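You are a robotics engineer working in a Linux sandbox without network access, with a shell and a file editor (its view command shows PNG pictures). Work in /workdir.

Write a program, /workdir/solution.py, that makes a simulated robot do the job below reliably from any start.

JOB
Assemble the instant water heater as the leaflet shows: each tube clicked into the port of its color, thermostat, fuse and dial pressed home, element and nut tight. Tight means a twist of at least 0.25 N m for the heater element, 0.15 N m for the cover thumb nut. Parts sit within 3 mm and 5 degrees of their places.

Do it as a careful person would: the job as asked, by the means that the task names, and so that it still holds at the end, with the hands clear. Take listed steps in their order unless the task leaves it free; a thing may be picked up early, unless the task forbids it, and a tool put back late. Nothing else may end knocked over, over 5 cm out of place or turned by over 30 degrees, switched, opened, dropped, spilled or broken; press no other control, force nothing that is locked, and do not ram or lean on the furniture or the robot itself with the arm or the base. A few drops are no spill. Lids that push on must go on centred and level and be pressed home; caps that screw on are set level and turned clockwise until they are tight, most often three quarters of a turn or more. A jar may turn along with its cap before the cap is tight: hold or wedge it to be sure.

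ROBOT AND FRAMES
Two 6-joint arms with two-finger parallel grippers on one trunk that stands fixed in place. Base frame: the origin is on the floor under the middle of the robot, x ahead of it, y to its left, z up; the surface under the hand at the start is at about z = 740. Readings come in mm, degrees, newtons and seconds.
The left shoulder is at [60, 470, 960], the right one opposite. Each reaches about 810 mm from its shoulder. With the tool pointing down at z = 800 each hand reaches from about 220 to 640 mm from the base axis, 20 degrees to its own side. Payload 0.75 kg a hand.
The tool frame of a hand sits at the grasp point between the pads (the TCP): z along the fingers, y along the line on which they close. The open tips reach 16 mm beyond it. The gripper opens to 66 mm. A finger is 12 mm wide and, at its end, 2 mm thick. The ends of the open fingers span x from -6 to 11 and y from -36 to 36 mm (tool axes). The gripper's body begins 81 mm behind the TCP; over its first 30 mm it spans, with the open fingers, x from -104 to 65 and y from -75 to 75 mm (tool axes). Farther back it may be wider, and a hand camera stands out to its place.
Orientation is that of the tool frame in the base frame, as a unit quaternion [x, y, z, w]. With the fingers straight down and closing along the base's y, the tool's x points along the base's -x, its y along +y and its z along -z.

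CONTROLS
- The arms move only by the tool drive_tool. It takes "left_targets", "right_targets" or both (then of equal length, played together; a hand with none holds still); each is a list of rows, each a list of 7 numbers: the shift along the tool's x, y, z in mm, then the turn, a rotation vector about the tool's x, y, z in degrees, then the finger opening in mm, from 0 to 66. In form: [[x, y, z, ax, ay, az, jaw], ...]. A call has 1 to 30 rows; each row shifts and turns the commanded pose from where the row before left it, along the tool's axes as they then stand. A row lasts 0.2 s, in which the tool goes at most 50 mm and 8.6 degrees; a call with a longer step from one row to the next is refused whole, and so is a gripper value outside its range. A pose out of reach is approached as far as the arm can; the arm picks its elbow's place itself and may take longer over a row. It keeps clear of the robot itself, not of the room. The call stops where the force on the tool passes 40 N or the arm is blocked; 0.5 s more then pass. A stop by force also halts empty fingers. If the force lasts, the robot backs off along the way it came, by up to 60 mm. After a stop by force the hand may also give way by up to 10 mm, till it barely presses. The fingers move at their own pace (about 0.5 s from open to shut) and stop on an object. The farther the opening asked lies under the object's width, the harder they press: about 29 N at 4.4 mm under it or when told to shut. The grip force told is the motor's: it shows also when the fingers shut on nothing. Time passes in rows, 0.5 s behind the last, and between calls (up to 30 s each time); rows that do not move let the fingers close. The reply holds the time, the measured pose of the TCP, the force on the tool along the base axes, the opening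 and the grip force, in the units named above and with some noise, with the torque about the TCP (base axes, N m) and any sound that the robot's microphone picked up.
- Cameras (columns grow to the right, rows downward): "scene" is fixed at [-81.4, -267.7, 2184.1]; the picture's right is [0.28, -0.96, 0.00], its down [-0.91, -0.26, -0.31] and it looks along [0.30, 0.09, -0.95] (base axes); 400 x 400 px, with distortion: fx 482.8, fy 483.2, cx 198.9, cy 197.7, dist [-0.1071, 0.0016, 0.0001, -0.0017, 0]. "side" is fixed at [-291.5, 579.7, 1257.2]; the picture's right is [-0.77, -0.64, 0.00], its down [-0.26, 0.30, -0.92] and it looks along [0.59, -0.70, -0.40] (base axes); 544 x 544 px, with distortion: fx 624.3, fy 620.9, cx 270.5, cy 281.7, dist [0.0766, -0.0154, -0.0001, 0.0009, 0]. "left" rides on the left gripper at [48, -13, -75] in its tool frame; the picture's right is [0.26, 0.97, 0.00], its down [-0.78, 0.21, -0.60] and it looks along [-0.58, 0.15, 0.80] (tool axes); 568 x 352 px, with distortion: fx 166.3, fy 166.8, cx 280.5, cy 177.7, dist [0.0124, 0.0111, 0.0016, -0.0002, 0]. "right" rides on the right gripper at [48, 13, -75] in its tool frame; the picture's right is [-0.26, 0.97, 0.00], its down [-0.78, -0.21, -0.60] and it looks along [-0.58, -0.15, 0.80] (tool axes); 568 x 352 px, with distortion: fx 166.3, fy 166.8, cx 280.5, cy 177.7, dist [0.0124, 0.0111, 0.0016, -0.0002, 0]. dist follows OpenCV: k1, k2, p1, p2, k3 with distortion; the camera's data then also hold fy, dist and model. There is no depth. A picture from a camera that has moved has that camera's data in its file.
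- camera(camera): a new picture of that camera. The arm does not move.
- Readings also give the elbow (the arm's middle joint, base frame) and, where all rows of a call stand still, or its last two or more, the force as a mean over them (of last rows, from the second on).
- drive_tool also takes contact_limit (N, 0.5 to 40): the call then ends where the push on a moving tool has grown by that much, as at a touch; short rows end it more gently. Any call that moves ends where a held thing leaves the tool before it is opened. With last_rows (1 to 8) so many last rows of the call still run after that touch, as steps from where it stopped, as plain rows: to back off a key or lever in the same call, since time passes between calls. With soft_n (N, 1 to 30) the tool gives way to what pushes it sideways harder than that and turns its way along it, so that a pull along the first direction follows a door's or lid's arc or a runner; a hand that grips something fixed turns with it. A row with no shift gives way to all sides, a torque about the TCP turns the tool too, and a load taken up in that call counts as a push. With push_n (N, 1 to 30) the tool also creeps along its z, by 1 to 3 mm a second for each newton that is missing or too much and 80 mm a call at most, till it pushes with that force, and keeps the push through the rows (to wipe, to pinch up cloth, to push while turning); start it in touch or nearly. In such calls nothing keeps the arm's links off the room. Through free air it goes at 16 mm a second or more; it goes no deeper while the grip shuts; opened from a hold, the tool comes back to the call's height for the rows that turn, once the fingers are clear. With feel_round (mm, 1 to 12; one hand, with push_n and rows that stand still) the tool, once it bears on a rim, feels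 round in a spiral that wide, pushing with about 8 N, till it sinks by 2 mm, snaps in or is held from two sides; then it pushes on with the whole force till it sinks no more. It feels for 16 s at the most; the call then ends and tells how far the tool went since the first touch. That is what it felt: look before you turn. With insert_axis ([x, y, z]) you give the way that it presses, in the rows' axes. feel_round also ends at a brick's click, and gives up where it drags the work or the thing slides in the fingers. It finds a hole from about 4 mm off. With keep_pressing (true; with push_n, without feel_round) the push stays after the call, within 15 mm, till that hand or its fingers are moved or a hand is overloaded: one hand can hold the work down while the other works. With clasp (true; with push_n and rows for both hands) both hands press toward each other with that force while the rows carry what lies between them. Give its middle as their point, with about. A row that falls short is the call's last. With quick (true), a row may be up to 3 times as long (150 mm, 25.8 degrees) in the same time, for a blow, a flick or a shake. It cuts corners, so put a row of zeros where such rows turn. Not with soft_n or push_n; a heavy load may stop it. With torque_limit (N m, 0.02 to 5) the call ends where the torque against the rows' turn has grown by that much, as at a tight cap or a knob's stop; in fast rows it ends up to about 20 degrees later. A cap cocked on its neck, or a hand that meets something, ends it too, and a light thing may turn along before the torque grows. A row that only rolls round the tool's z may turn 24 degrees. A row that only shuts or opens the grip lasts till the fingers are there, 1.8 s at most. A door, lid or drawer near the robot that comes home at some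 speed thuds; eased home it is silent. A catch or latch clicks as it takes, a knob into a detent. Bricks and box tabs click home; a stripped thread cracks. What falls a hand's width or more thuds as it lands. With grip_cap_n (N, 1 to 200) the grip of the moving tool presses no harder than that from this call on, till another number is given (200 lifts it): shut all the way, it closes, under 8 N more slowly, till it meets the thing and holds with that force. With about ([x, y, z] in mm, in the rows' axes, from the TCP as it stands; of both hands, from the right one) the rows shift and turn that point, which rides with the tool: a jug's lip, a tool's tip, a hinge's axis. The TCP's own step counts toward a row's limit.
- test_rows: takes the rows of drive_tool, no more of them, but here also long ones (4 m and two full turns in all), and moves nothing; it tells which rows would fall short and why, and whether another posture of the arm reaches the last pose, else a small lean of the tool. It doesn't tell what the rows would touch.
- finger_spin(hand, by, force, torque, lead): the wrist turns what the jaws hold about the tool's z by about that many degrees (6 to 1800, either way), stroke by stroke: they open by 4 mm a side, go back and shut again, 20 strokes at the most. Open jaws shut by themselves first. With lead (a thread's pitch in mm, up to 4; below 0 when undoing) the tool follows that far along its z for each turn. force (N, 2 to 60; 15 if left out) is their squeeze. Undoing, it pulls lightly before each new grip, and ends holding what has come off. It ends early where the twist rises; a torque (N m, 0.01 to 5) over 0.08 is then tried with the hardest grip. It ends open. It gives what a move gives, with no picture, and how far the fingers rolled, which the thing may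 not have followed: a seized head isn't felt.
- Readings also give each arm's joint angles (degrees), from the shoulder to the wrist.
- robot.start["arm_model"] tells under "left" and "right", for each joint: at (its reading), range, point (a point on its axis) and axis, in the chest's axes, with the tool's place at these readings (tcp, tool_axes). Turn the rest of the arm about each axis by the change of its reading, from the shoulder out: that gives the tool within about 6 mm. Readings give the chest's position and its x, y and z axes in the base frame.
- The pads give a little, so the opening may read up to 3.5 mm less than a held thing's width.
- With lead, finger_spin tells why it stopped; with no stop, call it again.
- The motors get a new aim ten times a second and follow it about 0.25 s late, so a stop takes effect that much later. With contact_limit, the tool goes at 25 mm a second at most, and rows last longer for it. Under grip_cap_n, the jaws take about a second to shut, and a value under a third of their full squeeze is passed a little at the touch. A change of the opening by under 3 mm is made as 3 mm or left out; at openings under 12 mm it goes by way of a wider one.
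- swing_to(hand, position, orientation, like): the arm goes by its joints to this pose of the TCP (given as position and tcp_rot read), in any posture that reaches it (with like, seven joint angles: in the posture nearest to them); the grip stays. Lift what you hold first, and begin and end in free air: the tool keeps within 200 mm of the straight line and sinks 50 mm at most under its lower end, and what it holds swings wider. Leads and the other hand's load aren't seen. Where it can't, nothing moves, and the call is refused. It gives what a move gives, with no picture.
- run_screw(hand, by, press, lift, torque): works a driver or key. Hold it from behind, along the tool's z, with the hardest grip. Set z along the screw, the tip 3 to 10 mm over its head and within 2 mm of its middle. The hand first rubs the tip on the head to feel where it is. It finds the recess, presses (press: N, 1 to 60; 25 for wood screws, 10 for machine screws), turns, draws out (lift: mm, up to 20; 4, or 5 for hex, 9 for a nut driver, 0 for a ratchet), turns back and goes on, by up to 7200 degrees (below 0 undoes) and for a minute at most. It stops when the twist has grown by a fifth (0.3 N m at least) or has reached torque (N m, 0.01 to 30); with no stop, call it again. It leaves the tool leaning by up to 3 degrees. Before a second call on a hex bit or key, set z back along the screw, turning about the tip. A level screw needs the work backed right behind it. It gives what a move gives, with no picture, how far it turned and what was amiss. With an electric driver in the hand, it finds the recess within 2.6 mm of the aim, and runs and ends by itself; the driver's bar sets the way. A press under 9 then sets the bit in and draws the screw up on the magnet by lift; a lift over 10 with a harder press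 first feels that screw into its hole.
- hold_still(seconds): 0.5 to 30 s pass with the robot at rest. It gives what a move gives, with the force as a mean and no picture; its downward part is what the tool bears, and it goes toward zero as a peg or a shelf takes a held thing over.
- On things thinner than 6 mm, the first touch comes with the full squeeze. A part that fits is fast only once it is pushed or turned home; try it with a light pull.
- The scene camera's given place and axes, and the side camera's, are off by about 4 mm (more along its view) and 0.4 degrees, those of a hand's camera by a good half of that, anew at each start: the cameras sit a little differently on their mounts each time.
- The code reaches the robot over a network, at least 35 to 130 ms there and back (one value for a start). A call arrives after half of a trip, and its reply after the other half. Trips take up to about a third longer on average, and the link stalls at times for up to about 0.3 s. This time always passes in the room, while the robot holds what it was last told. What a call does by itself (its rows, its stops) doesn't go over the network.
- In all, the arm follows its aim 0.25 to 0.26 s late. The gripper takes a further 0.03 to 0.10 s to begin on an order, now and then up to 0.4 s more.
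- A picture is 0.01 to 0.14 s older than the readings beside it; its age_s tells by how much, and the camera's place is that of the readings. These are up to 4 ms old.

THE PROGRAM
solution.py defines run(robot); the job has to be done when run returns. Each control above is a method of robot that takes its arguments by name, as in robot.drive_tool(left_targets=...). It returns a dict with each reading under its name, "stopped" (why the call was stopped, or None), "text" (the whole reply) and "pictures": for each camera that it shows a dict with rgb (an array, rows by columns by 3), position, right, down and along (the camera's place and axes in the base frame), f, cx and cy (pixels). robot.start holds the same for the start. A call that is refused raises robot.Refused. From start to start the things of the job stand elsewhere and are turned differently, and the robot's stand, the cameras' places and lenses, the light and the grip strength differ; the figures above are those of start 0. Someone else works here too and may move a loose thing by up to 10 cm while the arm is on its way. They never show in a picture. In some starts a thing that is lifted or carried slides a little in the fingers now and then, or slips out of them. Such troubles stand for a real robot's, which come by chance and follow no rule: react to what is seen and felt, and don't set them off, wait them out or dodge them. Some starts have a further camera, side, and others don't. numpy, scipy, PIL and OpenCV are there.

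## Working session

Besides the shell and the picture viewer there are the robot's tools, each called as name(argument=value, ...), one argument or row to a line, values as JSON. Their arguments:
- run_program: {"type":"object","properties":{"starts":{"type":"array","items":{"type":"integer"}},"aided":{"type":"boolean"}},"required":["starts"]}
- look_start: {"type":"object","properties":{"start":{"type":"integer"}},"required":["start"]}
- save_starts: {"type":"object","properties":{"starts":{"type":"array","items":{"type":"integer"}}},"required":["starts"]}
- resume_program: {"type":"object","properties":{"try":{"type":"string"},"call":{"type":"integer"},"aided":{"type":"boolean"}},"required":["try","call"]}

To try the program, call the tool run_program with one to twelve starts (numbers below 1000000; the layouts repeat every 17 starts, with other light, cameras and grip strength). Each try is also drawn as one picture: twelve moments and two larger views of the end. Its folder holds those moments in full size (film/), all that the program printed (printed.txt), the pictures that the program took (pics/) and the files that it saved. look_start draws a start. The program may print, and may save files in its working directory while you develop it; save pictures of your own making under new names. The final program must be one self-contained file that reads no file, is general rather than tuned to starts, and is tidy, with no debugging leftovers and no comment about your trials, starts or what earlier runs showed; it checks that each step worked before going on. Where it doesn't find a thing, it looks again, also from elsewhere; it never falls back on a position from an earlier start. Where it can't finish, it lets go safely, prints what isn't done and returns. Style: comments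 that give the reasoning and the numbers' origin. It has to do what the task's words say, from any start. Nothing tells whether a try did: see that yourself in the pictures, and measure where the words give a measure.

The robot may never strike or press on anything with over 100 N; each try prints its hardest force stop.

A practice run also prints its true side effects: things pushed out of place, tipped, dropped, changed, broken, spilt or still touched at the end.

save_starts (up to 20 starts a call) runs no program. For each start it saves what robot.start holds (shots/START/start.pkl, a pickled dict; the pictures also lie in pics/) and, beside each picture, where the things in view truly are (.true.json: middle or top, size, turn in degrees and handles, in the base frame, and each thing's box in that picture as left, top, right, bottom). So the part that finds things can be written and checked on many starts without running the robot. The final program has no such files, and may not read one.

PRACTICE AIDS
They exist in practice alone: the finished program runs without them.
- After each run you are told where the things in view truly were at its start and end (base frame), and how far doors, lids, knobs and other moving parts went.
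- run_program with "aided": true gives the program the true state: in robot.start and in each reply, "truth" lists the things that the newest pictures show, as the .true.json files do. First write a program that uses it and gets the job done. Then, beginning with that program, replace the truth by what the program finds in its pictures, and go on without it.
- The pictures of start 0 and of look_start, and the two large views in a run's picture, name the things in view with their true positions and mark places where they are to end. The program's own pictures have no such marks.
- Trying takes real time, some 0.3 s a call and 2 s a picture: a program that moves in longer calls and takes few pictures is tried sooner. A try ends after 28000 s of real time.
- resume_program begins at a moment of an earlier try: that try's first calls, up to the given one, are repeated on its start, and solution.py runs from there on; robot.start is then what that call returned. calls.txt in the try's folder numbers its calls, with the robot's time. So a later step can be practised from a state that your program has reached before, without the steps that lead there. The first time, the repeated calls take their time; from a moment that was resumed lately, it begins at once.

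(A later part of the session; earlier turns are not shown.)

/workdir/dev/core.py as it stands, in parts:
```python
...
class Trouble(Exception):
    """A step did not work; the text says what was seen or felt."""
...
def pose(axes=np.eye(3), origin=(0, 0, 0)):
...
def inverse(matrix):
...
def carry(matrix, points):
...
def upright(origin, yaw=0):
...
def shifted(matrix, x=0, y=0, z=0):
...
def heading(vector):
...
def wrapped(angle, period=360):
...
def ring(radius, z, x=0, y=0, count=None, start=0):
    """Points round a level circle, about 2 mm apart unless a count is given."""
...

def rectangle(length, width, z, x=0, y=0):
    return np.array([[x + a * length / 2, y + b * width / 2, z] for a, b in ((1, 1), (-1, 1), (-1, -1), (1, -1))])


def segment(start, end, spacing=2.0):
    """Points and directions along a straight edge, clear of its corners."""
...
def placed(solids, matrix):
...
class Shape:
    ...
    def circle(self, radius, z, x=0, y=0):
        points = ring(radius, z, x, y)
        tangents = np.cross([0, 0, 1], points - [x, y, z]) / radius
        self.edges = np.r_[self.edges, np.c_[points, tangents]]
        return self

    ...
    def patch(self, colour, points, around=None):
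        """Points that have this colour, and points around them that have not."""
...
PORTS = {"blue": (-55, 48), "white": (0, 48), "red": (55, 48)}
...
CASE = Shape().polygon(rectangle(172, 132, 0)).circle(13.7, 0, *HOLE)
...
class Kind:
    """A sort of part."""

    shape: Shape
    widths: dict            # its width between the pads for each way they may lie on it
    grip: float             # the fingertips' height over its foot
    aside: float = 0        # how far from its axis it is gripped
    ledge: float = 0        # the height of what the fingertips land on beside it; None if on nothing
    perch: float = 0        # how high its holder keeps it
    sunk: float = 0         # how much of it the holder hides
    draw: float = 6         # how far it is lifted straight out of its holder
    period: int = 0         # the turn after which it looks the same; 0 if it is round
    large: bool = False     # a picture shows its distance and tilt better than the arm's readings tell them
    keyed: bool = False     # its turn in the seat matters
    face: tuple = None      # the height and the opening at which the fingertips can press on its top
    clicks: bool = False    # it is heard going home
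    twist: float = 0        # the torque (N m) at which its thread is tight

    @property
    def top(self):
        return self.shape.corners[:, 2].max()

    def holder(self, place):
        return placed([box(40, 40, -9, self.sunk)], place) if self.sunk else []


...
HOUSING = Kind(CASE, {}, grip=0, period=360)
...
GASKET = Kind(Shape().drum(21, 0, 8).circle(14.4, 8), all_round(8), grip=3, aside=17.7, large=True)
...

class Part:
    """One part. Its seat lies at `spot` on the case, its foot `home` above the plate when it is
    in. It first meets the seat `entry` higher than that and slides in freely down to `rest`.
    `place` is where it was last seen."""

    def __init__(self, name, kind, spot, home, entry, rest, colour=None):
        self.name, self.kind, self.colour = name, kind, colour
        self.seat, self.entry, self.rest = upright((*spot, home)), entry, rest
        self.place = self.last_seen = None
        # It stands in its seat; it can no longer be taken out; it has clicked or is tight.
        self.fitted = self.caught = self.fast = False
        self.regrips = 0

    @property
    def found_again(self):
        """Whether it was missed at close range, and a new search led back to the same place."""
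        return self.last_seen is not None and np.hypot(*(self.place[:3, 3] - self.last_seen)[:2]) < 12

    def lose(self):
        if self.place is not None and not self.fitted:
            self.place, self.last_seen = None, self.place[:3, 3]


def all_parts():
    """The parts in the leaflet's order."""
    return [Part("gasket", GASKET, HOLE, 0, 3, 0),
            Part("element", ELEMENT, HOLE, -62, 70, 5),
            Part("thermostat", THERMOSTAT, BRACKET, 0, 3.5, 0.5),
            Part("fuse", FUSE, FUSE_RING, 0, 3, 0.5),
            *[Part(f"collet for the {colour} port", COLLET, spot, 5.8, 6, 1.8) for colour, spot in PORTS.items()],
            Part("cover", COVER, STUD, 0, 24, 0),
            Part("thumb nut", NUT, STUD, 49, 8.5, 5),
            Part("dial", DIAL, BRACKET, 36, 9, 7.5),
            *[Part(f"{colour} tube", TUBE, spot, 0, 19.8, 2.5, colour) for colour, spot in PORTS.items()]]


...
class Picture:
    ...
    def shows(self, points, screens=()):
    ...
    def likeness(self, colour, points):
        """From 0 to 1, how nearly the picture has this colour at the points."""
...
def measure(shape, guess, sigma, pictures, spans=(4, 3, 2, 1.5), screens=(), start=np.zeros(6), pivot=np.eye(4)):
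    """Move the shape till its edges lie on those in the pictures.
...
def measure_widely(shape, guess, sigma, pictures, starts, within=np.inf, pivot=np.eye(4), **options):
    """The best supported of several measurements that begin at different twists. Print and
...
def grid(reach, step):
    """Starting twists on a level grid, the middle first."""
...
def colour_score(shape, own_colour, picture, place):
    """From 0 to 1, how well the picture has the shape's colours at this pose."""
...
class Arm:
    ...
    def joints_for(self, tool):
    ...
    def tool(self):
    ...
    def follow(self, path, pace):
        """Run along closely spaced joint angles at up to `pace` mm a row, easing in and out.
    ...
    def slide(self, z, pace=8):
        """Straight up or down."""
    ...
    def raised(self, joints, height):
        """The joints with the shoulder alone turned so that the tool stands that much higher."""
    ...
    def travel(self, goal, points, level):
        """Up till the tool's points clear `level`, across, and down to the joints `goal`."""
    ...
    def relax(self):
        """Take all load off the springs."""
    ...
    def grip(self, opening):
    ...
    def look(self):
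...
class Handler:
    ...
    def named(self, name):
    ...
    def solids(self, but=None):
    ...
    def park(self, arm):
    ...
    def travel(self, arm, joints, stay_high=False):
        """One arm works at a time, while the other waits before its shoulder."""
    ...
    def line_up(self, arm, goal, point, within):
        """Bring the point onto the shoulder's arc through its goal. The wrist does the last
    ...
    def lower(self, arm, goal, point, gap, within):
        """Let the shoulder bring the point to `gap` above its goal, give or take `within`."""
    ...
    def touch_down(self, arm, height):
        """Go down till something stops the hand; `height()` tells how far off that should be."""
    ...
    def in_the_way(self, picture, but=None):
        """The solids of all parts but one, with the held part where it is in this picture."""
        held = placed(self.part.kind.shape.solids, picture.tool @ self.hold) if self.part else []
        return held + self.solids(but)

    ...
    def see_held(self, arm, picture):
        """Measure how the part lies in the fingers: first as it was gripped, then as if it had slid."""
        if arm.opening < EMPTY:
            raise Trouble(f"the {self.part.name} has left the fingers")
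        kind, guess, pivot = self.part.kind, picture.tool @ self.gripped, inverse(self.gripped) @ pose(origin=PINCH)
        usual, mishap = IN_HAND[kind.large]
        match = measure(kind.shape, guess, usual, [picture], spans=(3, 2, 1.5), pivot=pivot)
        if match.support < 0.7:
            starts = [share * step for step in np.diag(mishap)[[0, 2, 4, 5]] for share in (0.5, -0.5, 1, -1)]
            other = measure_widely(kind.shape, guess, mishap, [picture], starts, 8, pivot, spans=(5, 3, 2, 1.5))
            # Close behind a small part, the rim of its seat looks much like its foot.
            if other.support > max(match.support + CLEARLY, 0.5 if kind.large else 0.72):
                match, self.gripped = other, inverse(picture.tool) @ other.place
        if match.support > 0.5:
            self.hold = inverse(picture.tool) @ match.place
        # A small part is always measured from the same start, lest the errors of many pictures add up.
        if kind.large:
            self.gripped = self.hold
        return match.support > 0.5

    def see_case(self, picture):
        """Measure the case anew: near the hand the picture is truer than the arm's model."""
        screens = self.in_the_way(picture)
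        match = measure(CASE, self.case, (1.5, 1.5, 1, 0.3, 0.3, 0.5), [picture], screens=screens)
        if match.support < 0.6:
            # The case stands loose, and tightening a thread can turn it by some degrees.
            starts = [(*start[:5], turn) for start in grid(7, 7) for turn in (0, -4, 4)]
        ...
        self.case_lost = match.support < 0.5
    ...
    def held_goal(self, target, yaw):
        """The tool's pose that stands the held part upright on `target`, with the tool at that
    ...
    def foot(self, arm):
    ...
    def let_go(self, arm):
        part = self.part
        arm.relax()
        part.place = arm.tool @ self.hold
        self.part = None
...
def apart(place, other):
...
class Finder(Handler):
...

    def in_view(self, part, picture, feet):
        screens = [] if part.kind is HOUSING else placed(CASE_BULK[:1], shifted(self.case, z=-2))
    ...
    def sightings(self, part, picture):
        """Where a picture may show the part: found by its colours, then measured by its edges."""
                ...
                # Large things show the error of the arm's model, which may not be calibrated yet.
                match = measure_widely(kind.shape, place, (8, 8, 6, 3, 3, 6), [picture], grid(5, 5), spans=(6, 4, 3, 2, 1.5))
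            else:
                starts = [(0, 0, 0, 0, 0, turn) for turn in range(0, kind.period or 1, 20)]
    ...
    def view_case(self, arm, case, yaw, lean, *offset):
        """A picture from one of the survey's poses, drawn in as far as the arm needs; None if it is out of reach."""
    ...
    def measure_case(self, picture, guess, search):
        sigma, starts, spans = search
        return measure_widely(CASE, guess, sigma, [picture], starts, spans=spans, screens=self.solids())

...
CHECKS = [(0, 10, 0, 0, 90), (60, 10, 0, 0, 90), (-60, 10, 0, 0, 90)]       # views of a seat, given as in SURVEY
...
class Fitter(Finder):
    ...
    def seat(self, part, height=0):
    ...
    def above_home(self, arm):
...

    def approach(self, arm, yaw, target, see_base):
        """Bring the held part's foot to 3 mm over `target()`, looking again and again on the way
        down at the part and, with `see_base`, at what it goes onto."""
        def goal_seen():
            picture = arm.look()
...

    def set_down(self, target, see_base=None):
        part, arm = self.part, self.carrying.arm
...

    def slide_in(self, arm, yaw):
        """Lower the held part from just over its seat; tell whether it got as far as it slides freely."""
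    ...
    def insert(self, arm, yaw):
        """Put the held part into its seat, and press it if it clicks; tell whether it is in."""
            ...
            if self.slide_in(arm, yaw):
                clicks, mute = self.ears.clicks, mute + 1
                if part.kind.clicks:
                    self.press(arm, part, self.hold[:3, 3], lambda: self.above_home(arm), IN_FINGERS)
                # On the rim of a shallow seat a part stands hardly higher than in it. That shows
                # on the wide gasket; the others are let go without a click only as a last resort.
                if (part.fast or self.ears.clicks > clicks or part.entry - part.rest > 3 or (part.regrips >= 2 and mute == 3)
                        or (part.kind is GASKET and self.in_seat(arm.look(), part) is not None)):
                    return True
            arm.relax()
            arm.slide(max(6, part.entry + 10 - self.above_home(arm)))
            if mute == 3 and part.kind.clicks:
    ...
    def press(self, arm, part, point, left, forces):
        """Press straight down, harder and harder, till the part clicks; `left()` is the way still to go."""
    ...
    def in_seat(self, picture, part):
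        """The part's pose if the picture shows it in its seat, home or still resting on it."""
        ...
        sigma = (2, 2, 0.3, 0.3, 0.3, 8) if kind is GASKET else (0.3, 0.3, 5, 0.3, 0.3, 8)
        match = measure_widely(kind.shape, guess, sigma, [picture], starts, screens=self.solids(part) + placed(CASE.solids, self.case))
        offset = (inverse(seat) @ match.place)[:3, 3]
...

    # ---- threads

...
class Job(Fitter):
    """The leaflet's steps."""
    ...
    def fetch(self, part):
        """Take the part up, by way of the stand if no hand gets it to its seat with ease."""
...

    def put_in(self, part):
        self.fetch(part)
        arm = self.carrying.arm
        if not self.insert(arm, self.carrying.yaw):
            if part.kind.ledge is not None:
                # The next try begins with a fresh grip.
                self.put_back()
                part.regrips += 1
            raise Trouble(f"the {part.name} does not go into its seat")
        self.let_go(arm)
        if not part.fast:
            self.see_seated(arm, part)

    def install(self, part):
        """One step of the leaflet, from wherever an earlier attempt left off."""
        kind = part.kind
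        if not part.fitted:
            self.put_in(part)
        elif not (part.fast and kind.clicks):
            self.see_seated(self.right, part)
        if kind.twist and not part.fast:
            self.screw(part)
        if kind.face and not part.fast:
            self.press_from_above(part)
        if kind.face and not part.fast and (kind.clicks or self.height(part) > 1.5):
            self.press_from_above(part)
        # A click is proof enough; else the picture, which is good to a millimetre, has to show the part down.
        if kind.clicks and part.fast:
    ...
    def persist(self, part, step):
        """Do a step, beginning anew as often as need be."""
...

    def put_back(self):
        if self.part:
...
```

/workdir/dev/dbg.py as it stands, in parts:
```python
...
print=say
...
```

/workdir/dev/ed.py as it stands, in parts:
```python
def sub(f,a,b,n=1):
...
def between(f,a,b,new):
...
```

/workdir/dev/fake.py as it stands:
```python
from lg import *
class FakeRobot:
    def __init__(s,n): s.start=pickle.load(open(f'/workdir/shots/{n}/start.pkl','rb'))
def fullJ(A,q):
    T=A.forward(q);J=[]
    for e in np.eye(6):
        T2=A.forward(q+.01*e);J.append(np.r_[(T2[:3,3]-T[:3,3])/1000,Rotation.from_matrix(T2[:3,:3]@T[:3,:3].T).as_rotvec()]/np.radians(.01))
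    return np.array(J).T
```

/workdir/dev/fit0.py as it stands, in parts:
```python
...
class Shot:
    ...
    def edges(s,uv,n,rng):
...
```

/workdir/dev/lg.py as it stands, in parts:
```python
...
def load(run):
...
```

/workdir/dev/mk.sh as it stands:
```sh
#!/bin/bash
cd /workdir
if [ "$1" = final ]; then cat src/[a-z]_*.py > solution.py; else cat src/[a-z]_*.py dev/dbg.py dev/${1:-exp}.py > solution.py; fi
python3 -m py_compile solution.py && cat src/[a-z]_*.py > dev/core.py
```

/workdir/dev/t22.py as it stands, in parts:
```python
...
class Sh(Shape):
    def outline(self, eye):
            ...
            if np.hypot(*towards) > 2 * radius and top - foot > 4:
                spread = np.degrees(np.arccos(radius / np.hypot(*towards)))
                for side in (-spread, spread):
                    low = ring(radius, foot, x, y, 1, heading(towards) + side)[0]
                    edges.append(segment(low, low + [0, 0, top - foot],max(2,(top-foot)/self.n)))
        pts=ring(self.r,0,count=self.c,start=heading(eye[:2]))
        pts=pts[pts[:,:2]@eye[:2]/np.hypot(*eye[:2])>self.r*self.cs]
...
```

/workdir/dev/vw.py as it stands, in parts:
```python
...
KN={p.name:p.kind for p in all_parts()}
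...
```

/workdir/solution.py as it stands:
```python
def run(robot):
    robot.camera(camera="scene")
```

```bash
cd /workdir; cp -r src old/src_027; cat dev/ed.py; cd dev; python3 - <<'E'
from ed import *
sub('a_geom','''                spread = np.degrees(np.arccos(radius / np.hypot(*towards)))
                for side in (-spread, spread):
                    low = ring(radius, foot, x, y, 1, heading(towards) + side)[0]
                    edges.append(segment(low, low + [0, 0, top - foot]))
''','''                spread, slender = np.degrees(np.arccos(radius / np.hypot(*towards))), top - foot > 15 * radius
                for side in (-spread, spread):
                    low = ring(radius, foot, x, y, 1, heading(towards) + side)[0]
                    edges.append(segment(low, low + [0, 0, top - foot], 8.5 if slender else 2))
                if slender:
                    # Long sides tell little of where a stem ends, so the near third of its foot counts more than they do.
                    edges.append(arc(ring(radius, foot, x, y, 63, heading(towards) - 60)[:22], x, y))
''')
sub('a_geom','''        points = ring(radius, z, x, y)
        tangents = np.cross([0, 0, 1], points - [x, y, z]) / radius
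        self.edges = np.r_[self.edges, np.c_[points, tangents]]
''','''        self.edges = np.r_[self.edges, arc(ring(radius, z, x, y), x, y)]
''')
sub('a_geom','''def rectangle(''','''def arc(points, x, y):
    """Points of a level circle round x and y, with their directions."""
    tangents = np.cross([0, 0, 1], points - [x, y, 0])
    return np.c_[points, tangents / np.linalg.norm(tangents[0])]


def rectangle(''')
sub('f_hands','if match.support < 0.7:\n            starts = [share','if match.support < 0.8:\n            starts = [share')
sub('f_hands','''        if match.support < 0.6:
            # The case''','''        if match.count < 40:
            return              # too little of it is in view to tell
        if match.support < 0.6:
            # The case''')
E
cd ..; dev/mk.sh full; cd dev; cat > t23.py <<'E'
from vw import *
import glob,os,types
# offline: base parts seen in the high look with the next part in hand
base={'element':'gasket','thumb nut':'cover'}
for d in sorted(glob.glob('/workdir/runs/027_*')):
    run=os.path.basename(d);L=load(run);seen=set();H=Job(FakeRobot(0));out=[]
    for i,(tag,p,k) in enumerate(L):
        if tag=='seated': pt=H.named(k['name']);pt.rel=inverse(k['case'])@k['place']
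        if tag=='done': pt=H.named(k['name']);pt.fitted=True
        if tag in('held','heldlost') and k['name'] not in seen and ('tube' in k['name'] or k['name'] in base) and p.tool[0,3]>250:
            seen.add(k['name']);H.case=k['case']
            for pt in H.parts: pt.place=H.case@getattr(pt,'rel',pt.seat) if pt.fitted else None
            H.part=H.named(k['name']);H.hold=inverse(p.tool)@k['place']
            b=H.named(base.get(k['name']) or f"collet for the {k['name'].split()[0]} port")
            p.screens=p.screens+placed(H.part.kind.shape.solids,k['place'])
            m0=measure(CASE,H.case,(1.5,1.5,1,.3,.3,.5),[p],screens=H.in_the_way(p))
            import core;om=core.measure_widely;ms=[]
            def mw(*a,**kk): ms.append(om(*a,**kk));return ms[-1]
            core.measure_widely=mw
            try: r=H.in_seat(p,b)
            except Trouble as e: r=None
            core.measure_widely=om
            out.append('%s %s %.2f/%d z%.0f c%d'%(k['name'][:3],'ok' if r is not None else 'NO',ms[-1].support,ms[-1].count,(inverse(H.seat(b))@ms[-1].place)[2,3],m0.count))
    print(run[9:],' | '.join(out));del L
E
python3 t23.py
```

```text
def sub(f,a,b,n=1):
    f='/workdir/src/'+f.removesuffix('.py')+'.py' if '/' not in f else f
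    s=open(f).read();assert a in s,(f,a);open(f,'w').write(s.replace(a,b) if n==0 else s.replace(a,b,n))
def between(f,a,b,new):
    f='/workdir/src/'+f.removesuffix('.py')+'.py' if '/' not in f else f
    s=open(f).read();i=s.index(a);j=s.index(b,i) if b else len(s);open(f,'w').write(s[:i]+new+s[j:])
17 ele ok 0.67/123 z-0 c317 | thu ok 0.95/205 z0 c90 | red ok 0.73/52 z-2 c101 | whi ok 0.76/54 z-1 c193 | blu ok 0.86/56 z1 c202
18 ele ok 0.70/123 z-0 c238 | thu ok 0.92/312 z0 c63 | blu ok 0.88/72 z2 c164 | whi ok 0.93/56 z1 c197 | red ok 0.86/66 z1 c201
19 ele ok 0.50/123 z-0 c353 | thu ok 0.91/201 z0 c94 | red ok 0.77/56 z0 c88 | whi ok 0.86/56 z1 c180 | blu ok 0.76/54 z-1 c199
20 ele ok 0.61/124 z-0 c245 | thu ok 0.78/187 z0 c93 | blu ok 0.83/54 z-1 c55 | whi ok 0.63/52 z-2 c141 | red ok 0.80/56 z0 c194
24 ele ok 0.64/124 z-0 c358 | thu ok 0.87/321 z-0 c67 | red NO 0.39/28 z-3 c18
25 ele ok 0.63/124 z-0 c157 | thu ok 0.92/186 z1 c137 | blu ok 0.78/54 z-2 c119 | whi ok 0.71/56 z1 c170 | red ok 0.80/56 z1 c209
29 ele ok 0.62/124 z-0 c274 | thu ok 0.88/198 z-0 c98 | blu ok 0.70/54 z-2 c138 | whi ok 0.80/54 z-2 c202 | red ok 0.70/56 z0 c197
30 ele ok 0.75/124 z-0 c252 | thu ok 0.79/198 z0 c90 | blu ok 0.84/56 z0 c140 | whi ok 0.78/55 z-0 c205 | red ok 0.73/56 z1 c213
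31 ele ok 0.57/124 z-0 c286 | thu ok 0.87/187 z0 c97 | blu ok 0.88/56 z-0 c137 | whi ok 0.80/54 z-1 c206 | red ok 0.83/54 z-2 c201
32 ele ok 0.53/123 z-0 c239 | thu ok 0.85/210 z-0 c128 | blu ok 0.64/56 z1 c132 | whi ok 0.81/54 z-1 c178 | red ok 0.60/72 z2 c241
33 ele ok 0.59/123 z-0 c266 | thu ok 0.85/256 z0 c103 | blu ok 0.70/54 z-1 c165 | whi ok 0.76/54 z-2 c202 | red ok 0.81/54 z-1 c214
38 ele ok 0.61/123 z-0 c346 | thu ok 0.88/324 z0 c47 | blu ok 0.76/54 z-1 c164 | whi ok 0.63/54 z-2 c198
```

```bash
cd /workdir/dev; cat > t24.py <<'E'
from vw import *
import glob,os,core
# chance support with the base part absent
for d in sorted(glob.glob('/workdir/runs/027_*')):
    run=os.path.basename(d);L=load(run);seen=set();H=Job(FakeRobot(0));out=[]
    for i,(tag,p,k) in enumerate(L):
        if tag in('held','heldlost') and k['name'] not in seen and p.tool[0,3]>250 and k['name'][:3] in('gas','col','fus'):
            seen.add(k['name']);H.case=k['case']
            H.part=H.named(k['name']);H.hold=inverse(p.tool)@k['place']
            b=H.named(k['name'] if k['name']!='fuse' else 'cover');b.place=H.seat(b)
            p.screens=p.screens+placed(H.part.kind.shape.solids,k['place'])
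            om=core.measure_widely;ms=[]
            def mw(*a,**kk): ms.append(om(*a,**kk));return ms[-1]
            core.measure_widely=mw
            try: r=H.in_seat(p,b)
            except Trouble as e: r=None
            core.measure_widely=om
            out.append('%s %s %.2f/%d z%.0f'%(b.name[:3],'OK' if r is not None else 'no',ms[-1].support,ms[-1].count,(inverse(H.seat(b))@ms[-1].place)[2,3]));b.place=None
    print(run[9:],' | '.join(out));del L
E
python3 t24.py
```

```text
17 gas OK 0.65/117 z-0 | cov no 0.21/278 z1 | col no 0.37/52 z-3 | col no 0.38/52 z-3 | col no 0.48/52 z-3
18 gas OK 0.62/114 z0 | cov no 0.28/274 z1 | col no 0.46/56 z-0 | col no 0.38/52 z-3 | col no 0.34/56 z-0
19 gas OK 0.71/113 z-0 | cov no 0.13/262 z-1 | col no 0.35/52 z-3 | col no 0.33/52 z-2 | col no 0.46/52 z-3
20 gas no 0.59/124 z-0 | cov no 0.26/208 z1 | col no 0.29/72 z5 | col no 0.27/52 z-3 | col no 0.25/72 z3
24 gas OK 0.64/96 z0 | cov no 0.41/179 z-8 | col no 0.24/72 z5 | col no 0.48/50 z-4 | col no 0.37/52 z-3
25 gas OK 0.65/96 z0 | cov no 0.14/242 z2 | col no 0.35/52 z-3 | col no 0.37/52 z-2 | col no 0.37/52 z-3
29 gas OK 0.60/112 z0 | cov no 0.18/281 z-4 | col no 0.37/52 z-4 | col no 0.27/52 z-3 | col no 0.25/56 z2
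30 gas OK 0.68/115 z-0 | cov no 0.22/272 z-4 | col no 0.42/52 z-3 | col no 0.29/52 z-3 | col no 0.35/52 z-3
31 gas OK 0.80/101 z-0 | cov no 0.28/285 z0 | col no 0.29/56 z1 | col no 0.50/52 z-3 | col no 0.28/71 z3
32 gas OK 0.61/95 z0 | cov no 0.23/299 z-2 | col no 0.29/52 z-3 | col no 0.27/52 z-2 | col no 0.35/52 z-3
33 gas OK 0.73/113 z0 | cov no 0.26/259 z1 | col no 0.29/56 z1 | col no 0.33/52 z-2 | col no 0.20/54 z-1
38 gas no 0.47/123 z-0 | cov no 0.24/229 z-2 | col no 0.21/56 z1 | col no 0.19/72 z2 | col no 0.29/52 z-2
```

```bash
cd /workdir/dev; cat > t25.py <<'E'
from vw import *
import glob,os,core,collections
R=collections.defaultdict(list)
def share(kind,p,place,scr):
    colour,pts,_=kind.shape.patches[0];pts=carry(place,pts);v=p.shows(pts,scr)
    return p.likeness(colour,pts[v]).mean() if v.any() else np.nan
for d in sorted(glob.glob('/workdir/runs/02[67]_*')):
    run=os.path.basename(d);L=load(run);seen=set()
    for i,(tag,p,k) in enumerate(L):
        if tag=='seated' and k['name'][:3] in('gas','col'):
            R[k['name'][:3]+' seated'].append(share(KN[k['name']],p,k['place'],[]))
        if tag in('held','heldlost') and k['name'] not in seen and p.tool[0,3]>250:
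            seen.add(k['name']);n=k['name'];scr=placed(KN[n].shape.solids,k['place'])
            if n=='gasket': R['gas absent'].append(share(GASKET,p,k['case']@upright((*HOLE,0)),scr))
            if n=='element': R['gas high'].append(share(GASKET,p,k['case']@upright((*HOLE,0)),scr))
            if n[:3]=='col': R['col absent '+n.split()[3]].append(share(COLLET,p,k['case']@upright((*PORTS[n.split()[3]],5.8)),scr))
            if 'tube' in n: R['col high'].append(share(COLLET,p,k['case']@upright((*PORTS[n.split()[0]],5.8)),scr))
    del L
for k,v in R.items(): print(k,len(v),np.nanpercentile(v,[0,5,25,50,75,95,100]))
E
python3 t25.py
```

```text
gas absent 22 [0. 0. 0. 0. 0. 0. 0.]
gas seated 45 [0.27 0.33 0.45 0.54 0.64 0.74 0.82]
gas high 22 [0.82 0.83 0.91 0.93 0.95 0.97 0.98]
col absent blue 21 [0.   0.   0.02 0.04 0.08 0.11 0.16]
col seated 195 [0.01 0.03 0.12 0.28 0.47 0.74 0.96]
col absent white 21 [0.38 0.46 0.59 0.62 0.68 0.74 0.78]
col absent red 21 [0.   0.   0.   0.   0.01 0.07 0.07]
col high 54 [0.38 0.82 0.93 0.95 0.96 0.97 0.98]
```

```bash
cd /workdir/dev; python3 - <<'E'
from ed import *
between('b_parts','class Part:','    @property\n    def found_again','''class Part:
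    """One part. Its seat lies at `spot` on the case, its foot `home` above the plate when it is
    in. It first meets the seat `entry` higher than that and slides in freely down to `rest`.
    It goes `onto` another part that lies loose till then. `place` is where it was last seen."""

    def __init__(self, name, kind, spot, home, entry, rest, onto=None, colour=None):
        self.name, self.kind, self.onto, self.colour = name, kind, onto, colour
        self.seat, self.entry, self.rest = upright((*spot, home)), entry, rest
        self.place = self.last_seen = None
        # It stands in its seat; it can no longer be taken out; it has clicked or is tight.
        self.fitted = self.caught = self.fast = False
        self.regrips = 0

''')
between('b_parts','    return [Part("gasket"','','''    gasket, cover = Part("gasket", GASKET, HOLE, 0, 3, 0), Part("cover", COVER, STUD, 0, 24, 0)
    collets = {colour: Part(f"collet for the {colour} port", COLLET, spot, 5.8, 6, 1.8) for colour, spot in PORTS.items()}
    return [gasket,
            Part("element", ELEMENT, HOLE, -62, 70, 5, gasket),
            Part("thermostat", THERMOSTAT, BRACKET, 0, 3.5, 0.5),
            Part("fuse", FUSE, FUSE_RING, 0, 3, 0.5),
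            *collets.values(),
            cover,
            Part("thumb nut", NUT, STUD, 49, 8.5, 5, cover),
            Part("dial", DIAL, BRACKET, 36, 9, 7.5),
            *[Part(f"{colour} tube", TUBE, spot, 0, 19.8, 2.5, collets[colour], colour) for colour, spot in PORTS.items()]]
''')
between('h_steps','        def goal_seen():','    def set_down','''        def goal_seen(close):
            picture = arm.look()
            # Close over a collet, a tube's foot does not show against it.
            if not (close and self.part.kind is TUBE):
                self.see_held(arm, picture)
            if see_base:
                see_base(picture)
            return self.held_goal(target(), yaw)

        if np.linalg.norm(self.foot(arm) - target()[:3, 3]) > 25 or self.part.kind is TUBE:
            self.hover(arm, yaw, target())
            above = arm.raised(arm.joints_for(goal_seen(close=False)), HOVER)
            if np.abs(above - arm.joints).max() > 0.3:
                arm.follow(np.linspace(arm.joints, above, 4), 25)
        for gap, within in ((6, 2), (3, 0.6)):
            goal = goal_seen(close=True)
            self.line_up(arm, goal, self.hold[:3, 3], within)
            self.lower(arm, goal, self.hold[:3, 3], gap, 2)

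''')
sub('h_steps','''    def approach(self''','''    def hover(self, arm, yaw, target):
        """Carry the held part to high over `target`."""
        self.travel(arm, arm.raised(arm.joints_for(self.held_goal(target, yaw)), HOVER), stay_high=True)

    def approach(self''')
between('h_steps','    def set_down','    def slide_in','''    def set_down(self, target, see_base=None, anyhow=False):
        """Stand the held part on `target()`; unless `anyhow`, keep it if it lands on something else."""
        part, arm = self.part, self.carrying.arm
        self.approach(arm, self.carrying.yaw, lambda: shifted(target(), z=part.kind.draw - 2), see_base)
        if part.kind.draw > 12:
            arm.slide(8 - part.kind.draw, 4)
        level = target()[2, 3]
        if self.touch_down(arm, lambda: self.foot(arm)[2] - level) > 10 and not anyhow:
            raise Trouble(f"the {part.name} met something on its way down")
        self.let_go(arm)
        part.place = upright((*part.place[:2, 3], level), heading(part.place[:3, 0]))

''')
between('h_steps','                clicks, mute = self.ears','            arm.relax()\n            arm.slide(max(6','''                clicks, mute = self.ears.clicks, mute + 1
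                if part.kind.clicks:
                    self.press(arm, part, self.hold[:3, 3], lambda: self.above_home(arm), IN_FINGERS)
                    # Without a click it may be on the seat's rim or beside it, so it is let go only as a last resort.
                    if part.fast or self.ears.clicks > clicks or part.kind is DIAL or (part.regrips >= 2 and mute == 3):
                        return True
                # On the rim of its shallow seat the gasket stands hardly higher than in it.
                elif part.kind is not GASKET or self.in_seat(arm.look(), part) is not None:
                    return True
''')
E
grep -n "entry - part.rest" ../old/src_027/*; python3 t13.py 027_start17 red 2>/dev/null | head; cat t13.py
```

```text
../old/src_027/h_steps.py:91:                if (part.fast or self.ears.clicks > clicks or part.entry - part.rest > 3 or (part.regrips >= 2 and mute == 3)
from vw import *
import glob,os
for d in sorted(glob.glob(f'/workdir/runs/{sys.argv[1]}_*')):
    run=os.path.basename(d);L=pickle.load(open(d+'/log.pkl','rb'))
    name=None;case=None;out=[];cur=None
    for i,(tag,p,k) in enumerate(L):
        if p is not None:
            if k.get('case') is not None: case=k['case']
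            if tag in('held','heldlost'): hold=inverse(p['tool'])@k['place'];name=k['name']
            cur=None
        elif tag=='trial' and k['name']==sys.argv[2] and k['ok']:
            g=carry(inverse(hold),PINCH);cur=[f"  grip {g.round(1)} tilt {np.degrees(np.arccos(-hold[2,2])):.0f} b {k['b'].round(1)}"];out.append(cur)
        elif cur is not None and tag=='ease':
            cur.append('%.1f/%d%s'%(carry(k['tool'],PINCH)[2]-case[2,3],k['F'][2],'S' if 'snap' in k['text'] else ''))
    for c in out[:4]+out[4:][-1:]: print(run[9:],*c)
```

```bash
cd /workdir/dev; python3 - <<'E'
from ed import *
sub('h_steps',' or part.kind is DIAL or (part.regrips',' or (part.regrips')
E
for c in red white blue; do python3 t13.py 027 "$c tube" | sed 's/grip.*tilt//;s/b \[[^]]*\]//' ; done | sort -n | cut -c1-110
```

```text
17    0  76.7/10 76.0/16S 75.9/-3
17    0  78.2/14 77.2/20S 77.2/-3
17    6  76.9/15S 76.9/-6
18    15  76.6/15 75.5/13S 75.7/-9
18    3  75.7/14 75.7/16 74.5/24S 74.5/0
18    9  77.8/15 77.7/14 76.6/16S 76.6/-3
19    1  75.1/7 74.2/17S 74.5/-3
19    1  77.2/10S 77.4/-6
19    9  76.5/7 76.3/19 75.3/15S 75.6/-6
20    0  76.1/12 74.7/13S 74.8/5
20    13  78.3/16 78.3/20 77.1/15S 77.2/0
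20    25  78.7/9 77.6/12S 77.8/-9
25    0  76.0/15 75.7/15 74.7/20S 75.3/1
25    0  76.5/13 76.2/18 75.0/17S 75.4/-3
25    1  73.4/11S 73.6/1
29    0  76.1/8 75.1/13S 75.1/4
29    1  75.7/9 74.3/13S 74.3/0
29    3  77.4/12 77.3/18 75.9/20S 75.9/-1
30    0  76.8/15 76.6/20 75.3/25S 75.4/-2
30    1  75.7/15 74.8/18S 74.9/0
30    6  77.8/15 77.6/19 76.6/18S 76.7/0
31    1  75.8/15 74.8/20S 75.1/2
31    1  76.1/16S 76.5/-2
31    9  76.3/7 75.4/13S 75.5/0
32    0  73.2/15 72.1/17S 72.4/1
32    0  74.2/16 73.5/19 72.3/19S 72.8/2
32    1  75.3/11 74.4/14S 74.9/-3
33    0  76.7/10S 76.8/-6
33    1  75.1/15 74.3/19S 74.4/-3
33    9  75.7/10 74.6/13S 74.7/-3
38    21  76.3/7 76.4/18 76.3/18 76.2/22 75.5/24 78.5/-4
38    22  77.5/10 76.5/16S 76.3/6
```

```bash
cd /workdir/dev; python3 - <<'E'
from ed import *
between('h_steps','        match = measure_widely(kind.shape, guess, sigma, [picture], starts, screens=self.solids(part)','    # ---- threads','''        screens = self.in_the_way(picture, part) + placed(CASE.solids, self.case)
        match = measure_widely(kind.shape, guess, sigma, [picture], starts, screens=screens)
        offset = (inverse(seat) @ match.place)[:3, 3]
        # The boss under the gasket has the same outline, so only the colour shows that it is there.
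        there = kind is not GASKET or colour_score(kind.shape, None, picture, match.place) > 0.25
        if there and match.support > 0.5 and np.hypot(*offset[:2]) < 2 and -3 < offset[2] < part.rest + 3:
            return match.place

    def see_seated(self, arm, part):
        """Make sure that a part is in its seat: from where the hand is, if that is near, else from over that seat."""
        for view in (None, *CHECKS) if apart(arm.tool, self.seat(part)) < 120 else CHECKS:
            picture = self.view_case(arm, self.case @ upright((*part.seat[:2, 3], 0)), *view) if view else arm.look()
            place = self.in_seat(picture, part) if picture else None
            if place is not None:
                part.place, part.fitted = place, True
                return
        part.fitted = part.caught
        raise Trouble(f"the {part.name} is not seen in its seat")

''')
sub('f_hands','''        held = placed(self.part.kind.shape.solids, picture.tool @ self.hold) if self.part else []
''','''        held = placed(self.part.kind.shape.solids, picture.tool @ self.hold) if self.part not in (None, but) else []
''')
between('i_job','    def put_in','        elif not (part.fast','''    def put_in(self, part):
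        # Someone may move a loose part even from its seat, before this one is fetched or meanwhile.
        if part.onto and self.part is None:
            self.see_seated(self.right, part.onto)
        self.fetch(part)
        arm, yaw = self.carrying.arm, self.carrying.yaw
        if part.onto:
            self.hover(arm, yaw, self.seat(part))
            self.see_seated(arm, part.onto)
        if not self.insert(arm, yaw):
            # The next try begins with a fresh grip.
            self.put_back()
            part.regrips += 1
            raise Trouble(f"the {part.name} does not go into its seat")
        self.let_go(arm)
        if not part.fast:
            self.see_seated(arm, part)

    def install(self, part):
        """One step of the leaflet, from wherever an earlier attempt left off."""
        kind = part.kind
        if part.onto and not part.onto.fitted:
            self.put_back()
            self.persist(part.onto, self.install)
        if not part.fitted:
            self.put_in(part)
''')
between('i_job','    def put_back','def run','''    def put_back(self, anyhow=False):
        if self.part:
            origin = self.part.place
            self.set_down(lambda: origin, anyhow=anyhow)

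    def leave(self):
        """Put back what is still held, and take both hands away."""
        for step in (self.draw_back, lambda: self.put_back(anyhow=True), lambda: self.park(self.right), lambda: self.park(self.left)):
            try:
                step()
            except Trouble as trouble:
                print(f"Trouble: {trouble}.")


''')
sub('g_find','''    def in_view(self''','''    def fitted_solids(self, case):
        """The solids of the fitted parts, were the case at this pose."""
        return [planes for part in self.parts if part.fitted for planes in placed(part.kind.shape.solids, case @ part.seat)]

    def in_view(self''')
sub('g_find','''                match = measure_widely(kind.shape, place, (8, 8, 6, 3, 3, 6), [picture], grid(5, 5), spans=(6, 4, 3, 2, 1.5))
''','''                match = measure_widely(kind.shape, place, (8, 8, 6, 3, 3, 6), [picture], grid(5, 5), spans=(6, 4, 3, 2, 1.5),
                                       screens=self.fitted_solids(place) if kind is HOUSING else ())
''')
sub('g_find','spans=spans, screens=self.solids())','spans=spans, screens=self.fitted_solids(guess))')
E
cd ..; dev/mk.sh full; cd dev; cat > t26.py <<'E'
from vw import *
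import glob,os,core,time
def patches(r,z):
    CASE.patches.clear()
    for c in('red','blue'): CASE.patch(c,ring(r,z,*PORTS[c],8),ring(22,6,*PORTS[c],8))
sets=[]
for run in ('027_start24','027_start38','027_start19','027_start18','027_start20'):
    L=load(run);done=[];n=0
    for i,(tag,p,k) in enumerate(L):
        if tag=='done': done.append(k['name'])
        if tag=='seated': case=k['case']
        if tag=='over' and p.shows(k['case'][None,:3,3])[0] and np.abs(k['case'][:2,3]-p.spot).max()<190:
            n+=1
            if not done and n>2: continue
            sets.append((run,i,p,list(done),case if done else k['case']))
    del L
sets=sets[:34]
for r,z in ((9.2,11.8),(11,8),(11.3,5)):
    patches(r,z);out=[]
    for run,i,p,done,case in sets:
        H=Job(FakeRobot(0));H.case=case
        for pt in H.parts: pt.fitted=pt.name in done
        S=sorted(H.sightings(Part('case',HOUSING,(0,0),0,0,0),p),key=lambda s:-s.score)
        good=[s.score for s in S if apart(s.place,case)<10 and abs(wrapped(heading(s.place[:3,0])-heading(case[:3,0])))<8]
        bad=[s.score for s in S if s.score not in good]
        out.append('%s/%d:%.2f,%.2f'%(run[9:],len(done),max(good,default=0),max(bad,default=0)))
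    print(r,z,' '.join(out))
E
time python3 t26.py
```

```text
Traceback (most recent call last):
  File "/workdir/dev/t26.py", line 12, in <module>
    if tag=='over' and p.shows(k['case'][None,:3,3])[0] and np.abs(k['case'][:2,3]-p.spot).max()<190:
                               ~~~~~~~~~^^^^^^^^^^^
TypeError: 'NoneType' object is not subscriptable

real	0m2.059s
user	0m1.048s
sys	0m1.137s
```

```bash
cd /workdir/dev; sed -i "s/if tag=='over' and p.shows/if tag=='over' and k['case'] is not None and p.shows/; s/        if tag=='seated': case=k\['case'\]/        if tag=='seated': case=k['case']/" t26.py; sed -i "s/            if not done and n>2: continue/            if (not done and n>1) or (run[9:]=='24' and n>12) or n>16: continue/; s/^sets=sets\[:34\]//" t26.py; time python3 t26.py
```

```text
9.2 11.8 24/0:0.72,0.24 24/10:0.00,0.25 24/10:0.00,0.16 24/10:0.00,0.26 24/10:0.00,0.17 24/10:0.00,0.23 24/10:0.00,0.34 24/10:0.00,0.00 24/10:0.00,0.00 24/10:0.00,0.24 24/10:0.00,0.25 24/10:0.00,0.15 38/0:0.45,0.22 38/11:0.00,0.16 38/11:0.00,0.16 38/11:0.00,0.13 38/11:0.00,0.10 38/11:0.00,0.10 38/11:0.00,0.11 38/11:0.00,0.18 38/11:0.35,0.13 38/11:0.00,0.11 38/11:0.00,0.11 38/11:0.00,0.11 38/11:0.00,0.12 38/11:0.00,0.19 38/11:0.00,0.18 38/11:0.00,0.16 19/0:0.00,0.15 20/0:0.00,0.12
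11 8 24/0:0.67,0.00 24/10:0.00,0.24 24/10:0.00,0.16 24/10:0.00,0.25 24/10:0.00,0.24 24/10:0.00,0.24 24/10:0.00,0.14 24/10:0.00,0.00 24/10:0.00,0.00 24/10:0.00,0.24 24/10:0.00,0.26 24/10:0.00,0.18 38/0:0.51,0.20 38/11:0.00,0.18 38/11:0.00,0.16 38/11:0.00,0.15 38/11:0.00,0.13 38/11:0.00,0.14 38/11:0.00,0.11 38/11:0.00,0.17 38/11:0.43,0.19 38/11:0.14,0.18 38/11:0.00,0.09 38/11:0.00,0.09 38/11:0.00,0.10 38/11:0.00,0.17 38/11:0.00,0.17 38/11:0.00,0.17 19/0:0.00,0.15 20/0:0.00,0.09
11.3 5 24/0:0.57,0.00 24/10:0.00,0.19 24/10:0.00,0.16 24/10:0.00,0.23 24/10:0.00,0.24 24/10:0.00,0.26 24/10:0.00,0.13 24/10:0.00,0.00 24/10:0.00,0.00 24/10:0.00,0.25 24/10:0.00,0.27 24/10:0.00,0.23 38/0:0.00,0.31 38/11:0.09,0.16 38/11:0.00,0.16 38/11:0.00,0.19 38/11:0.00,0.12 38/11:0.00,0.14 38/11:0.00,0.13 38/11:0.09,0.17 38/11:0.00,0.16 38/11:0.00,0.16 38/11:0.00,0.08 38/11:0.00,0.10 38/11:0.00,0.10 38/11:0.00,0.15 38/11:0.00,0.19 38/11:0.00,0.16 19/0:0.00,0.14 20/0:0.00,0.10
real	1m38.733s
user	1m45.189s
sys	0m0.848s
```

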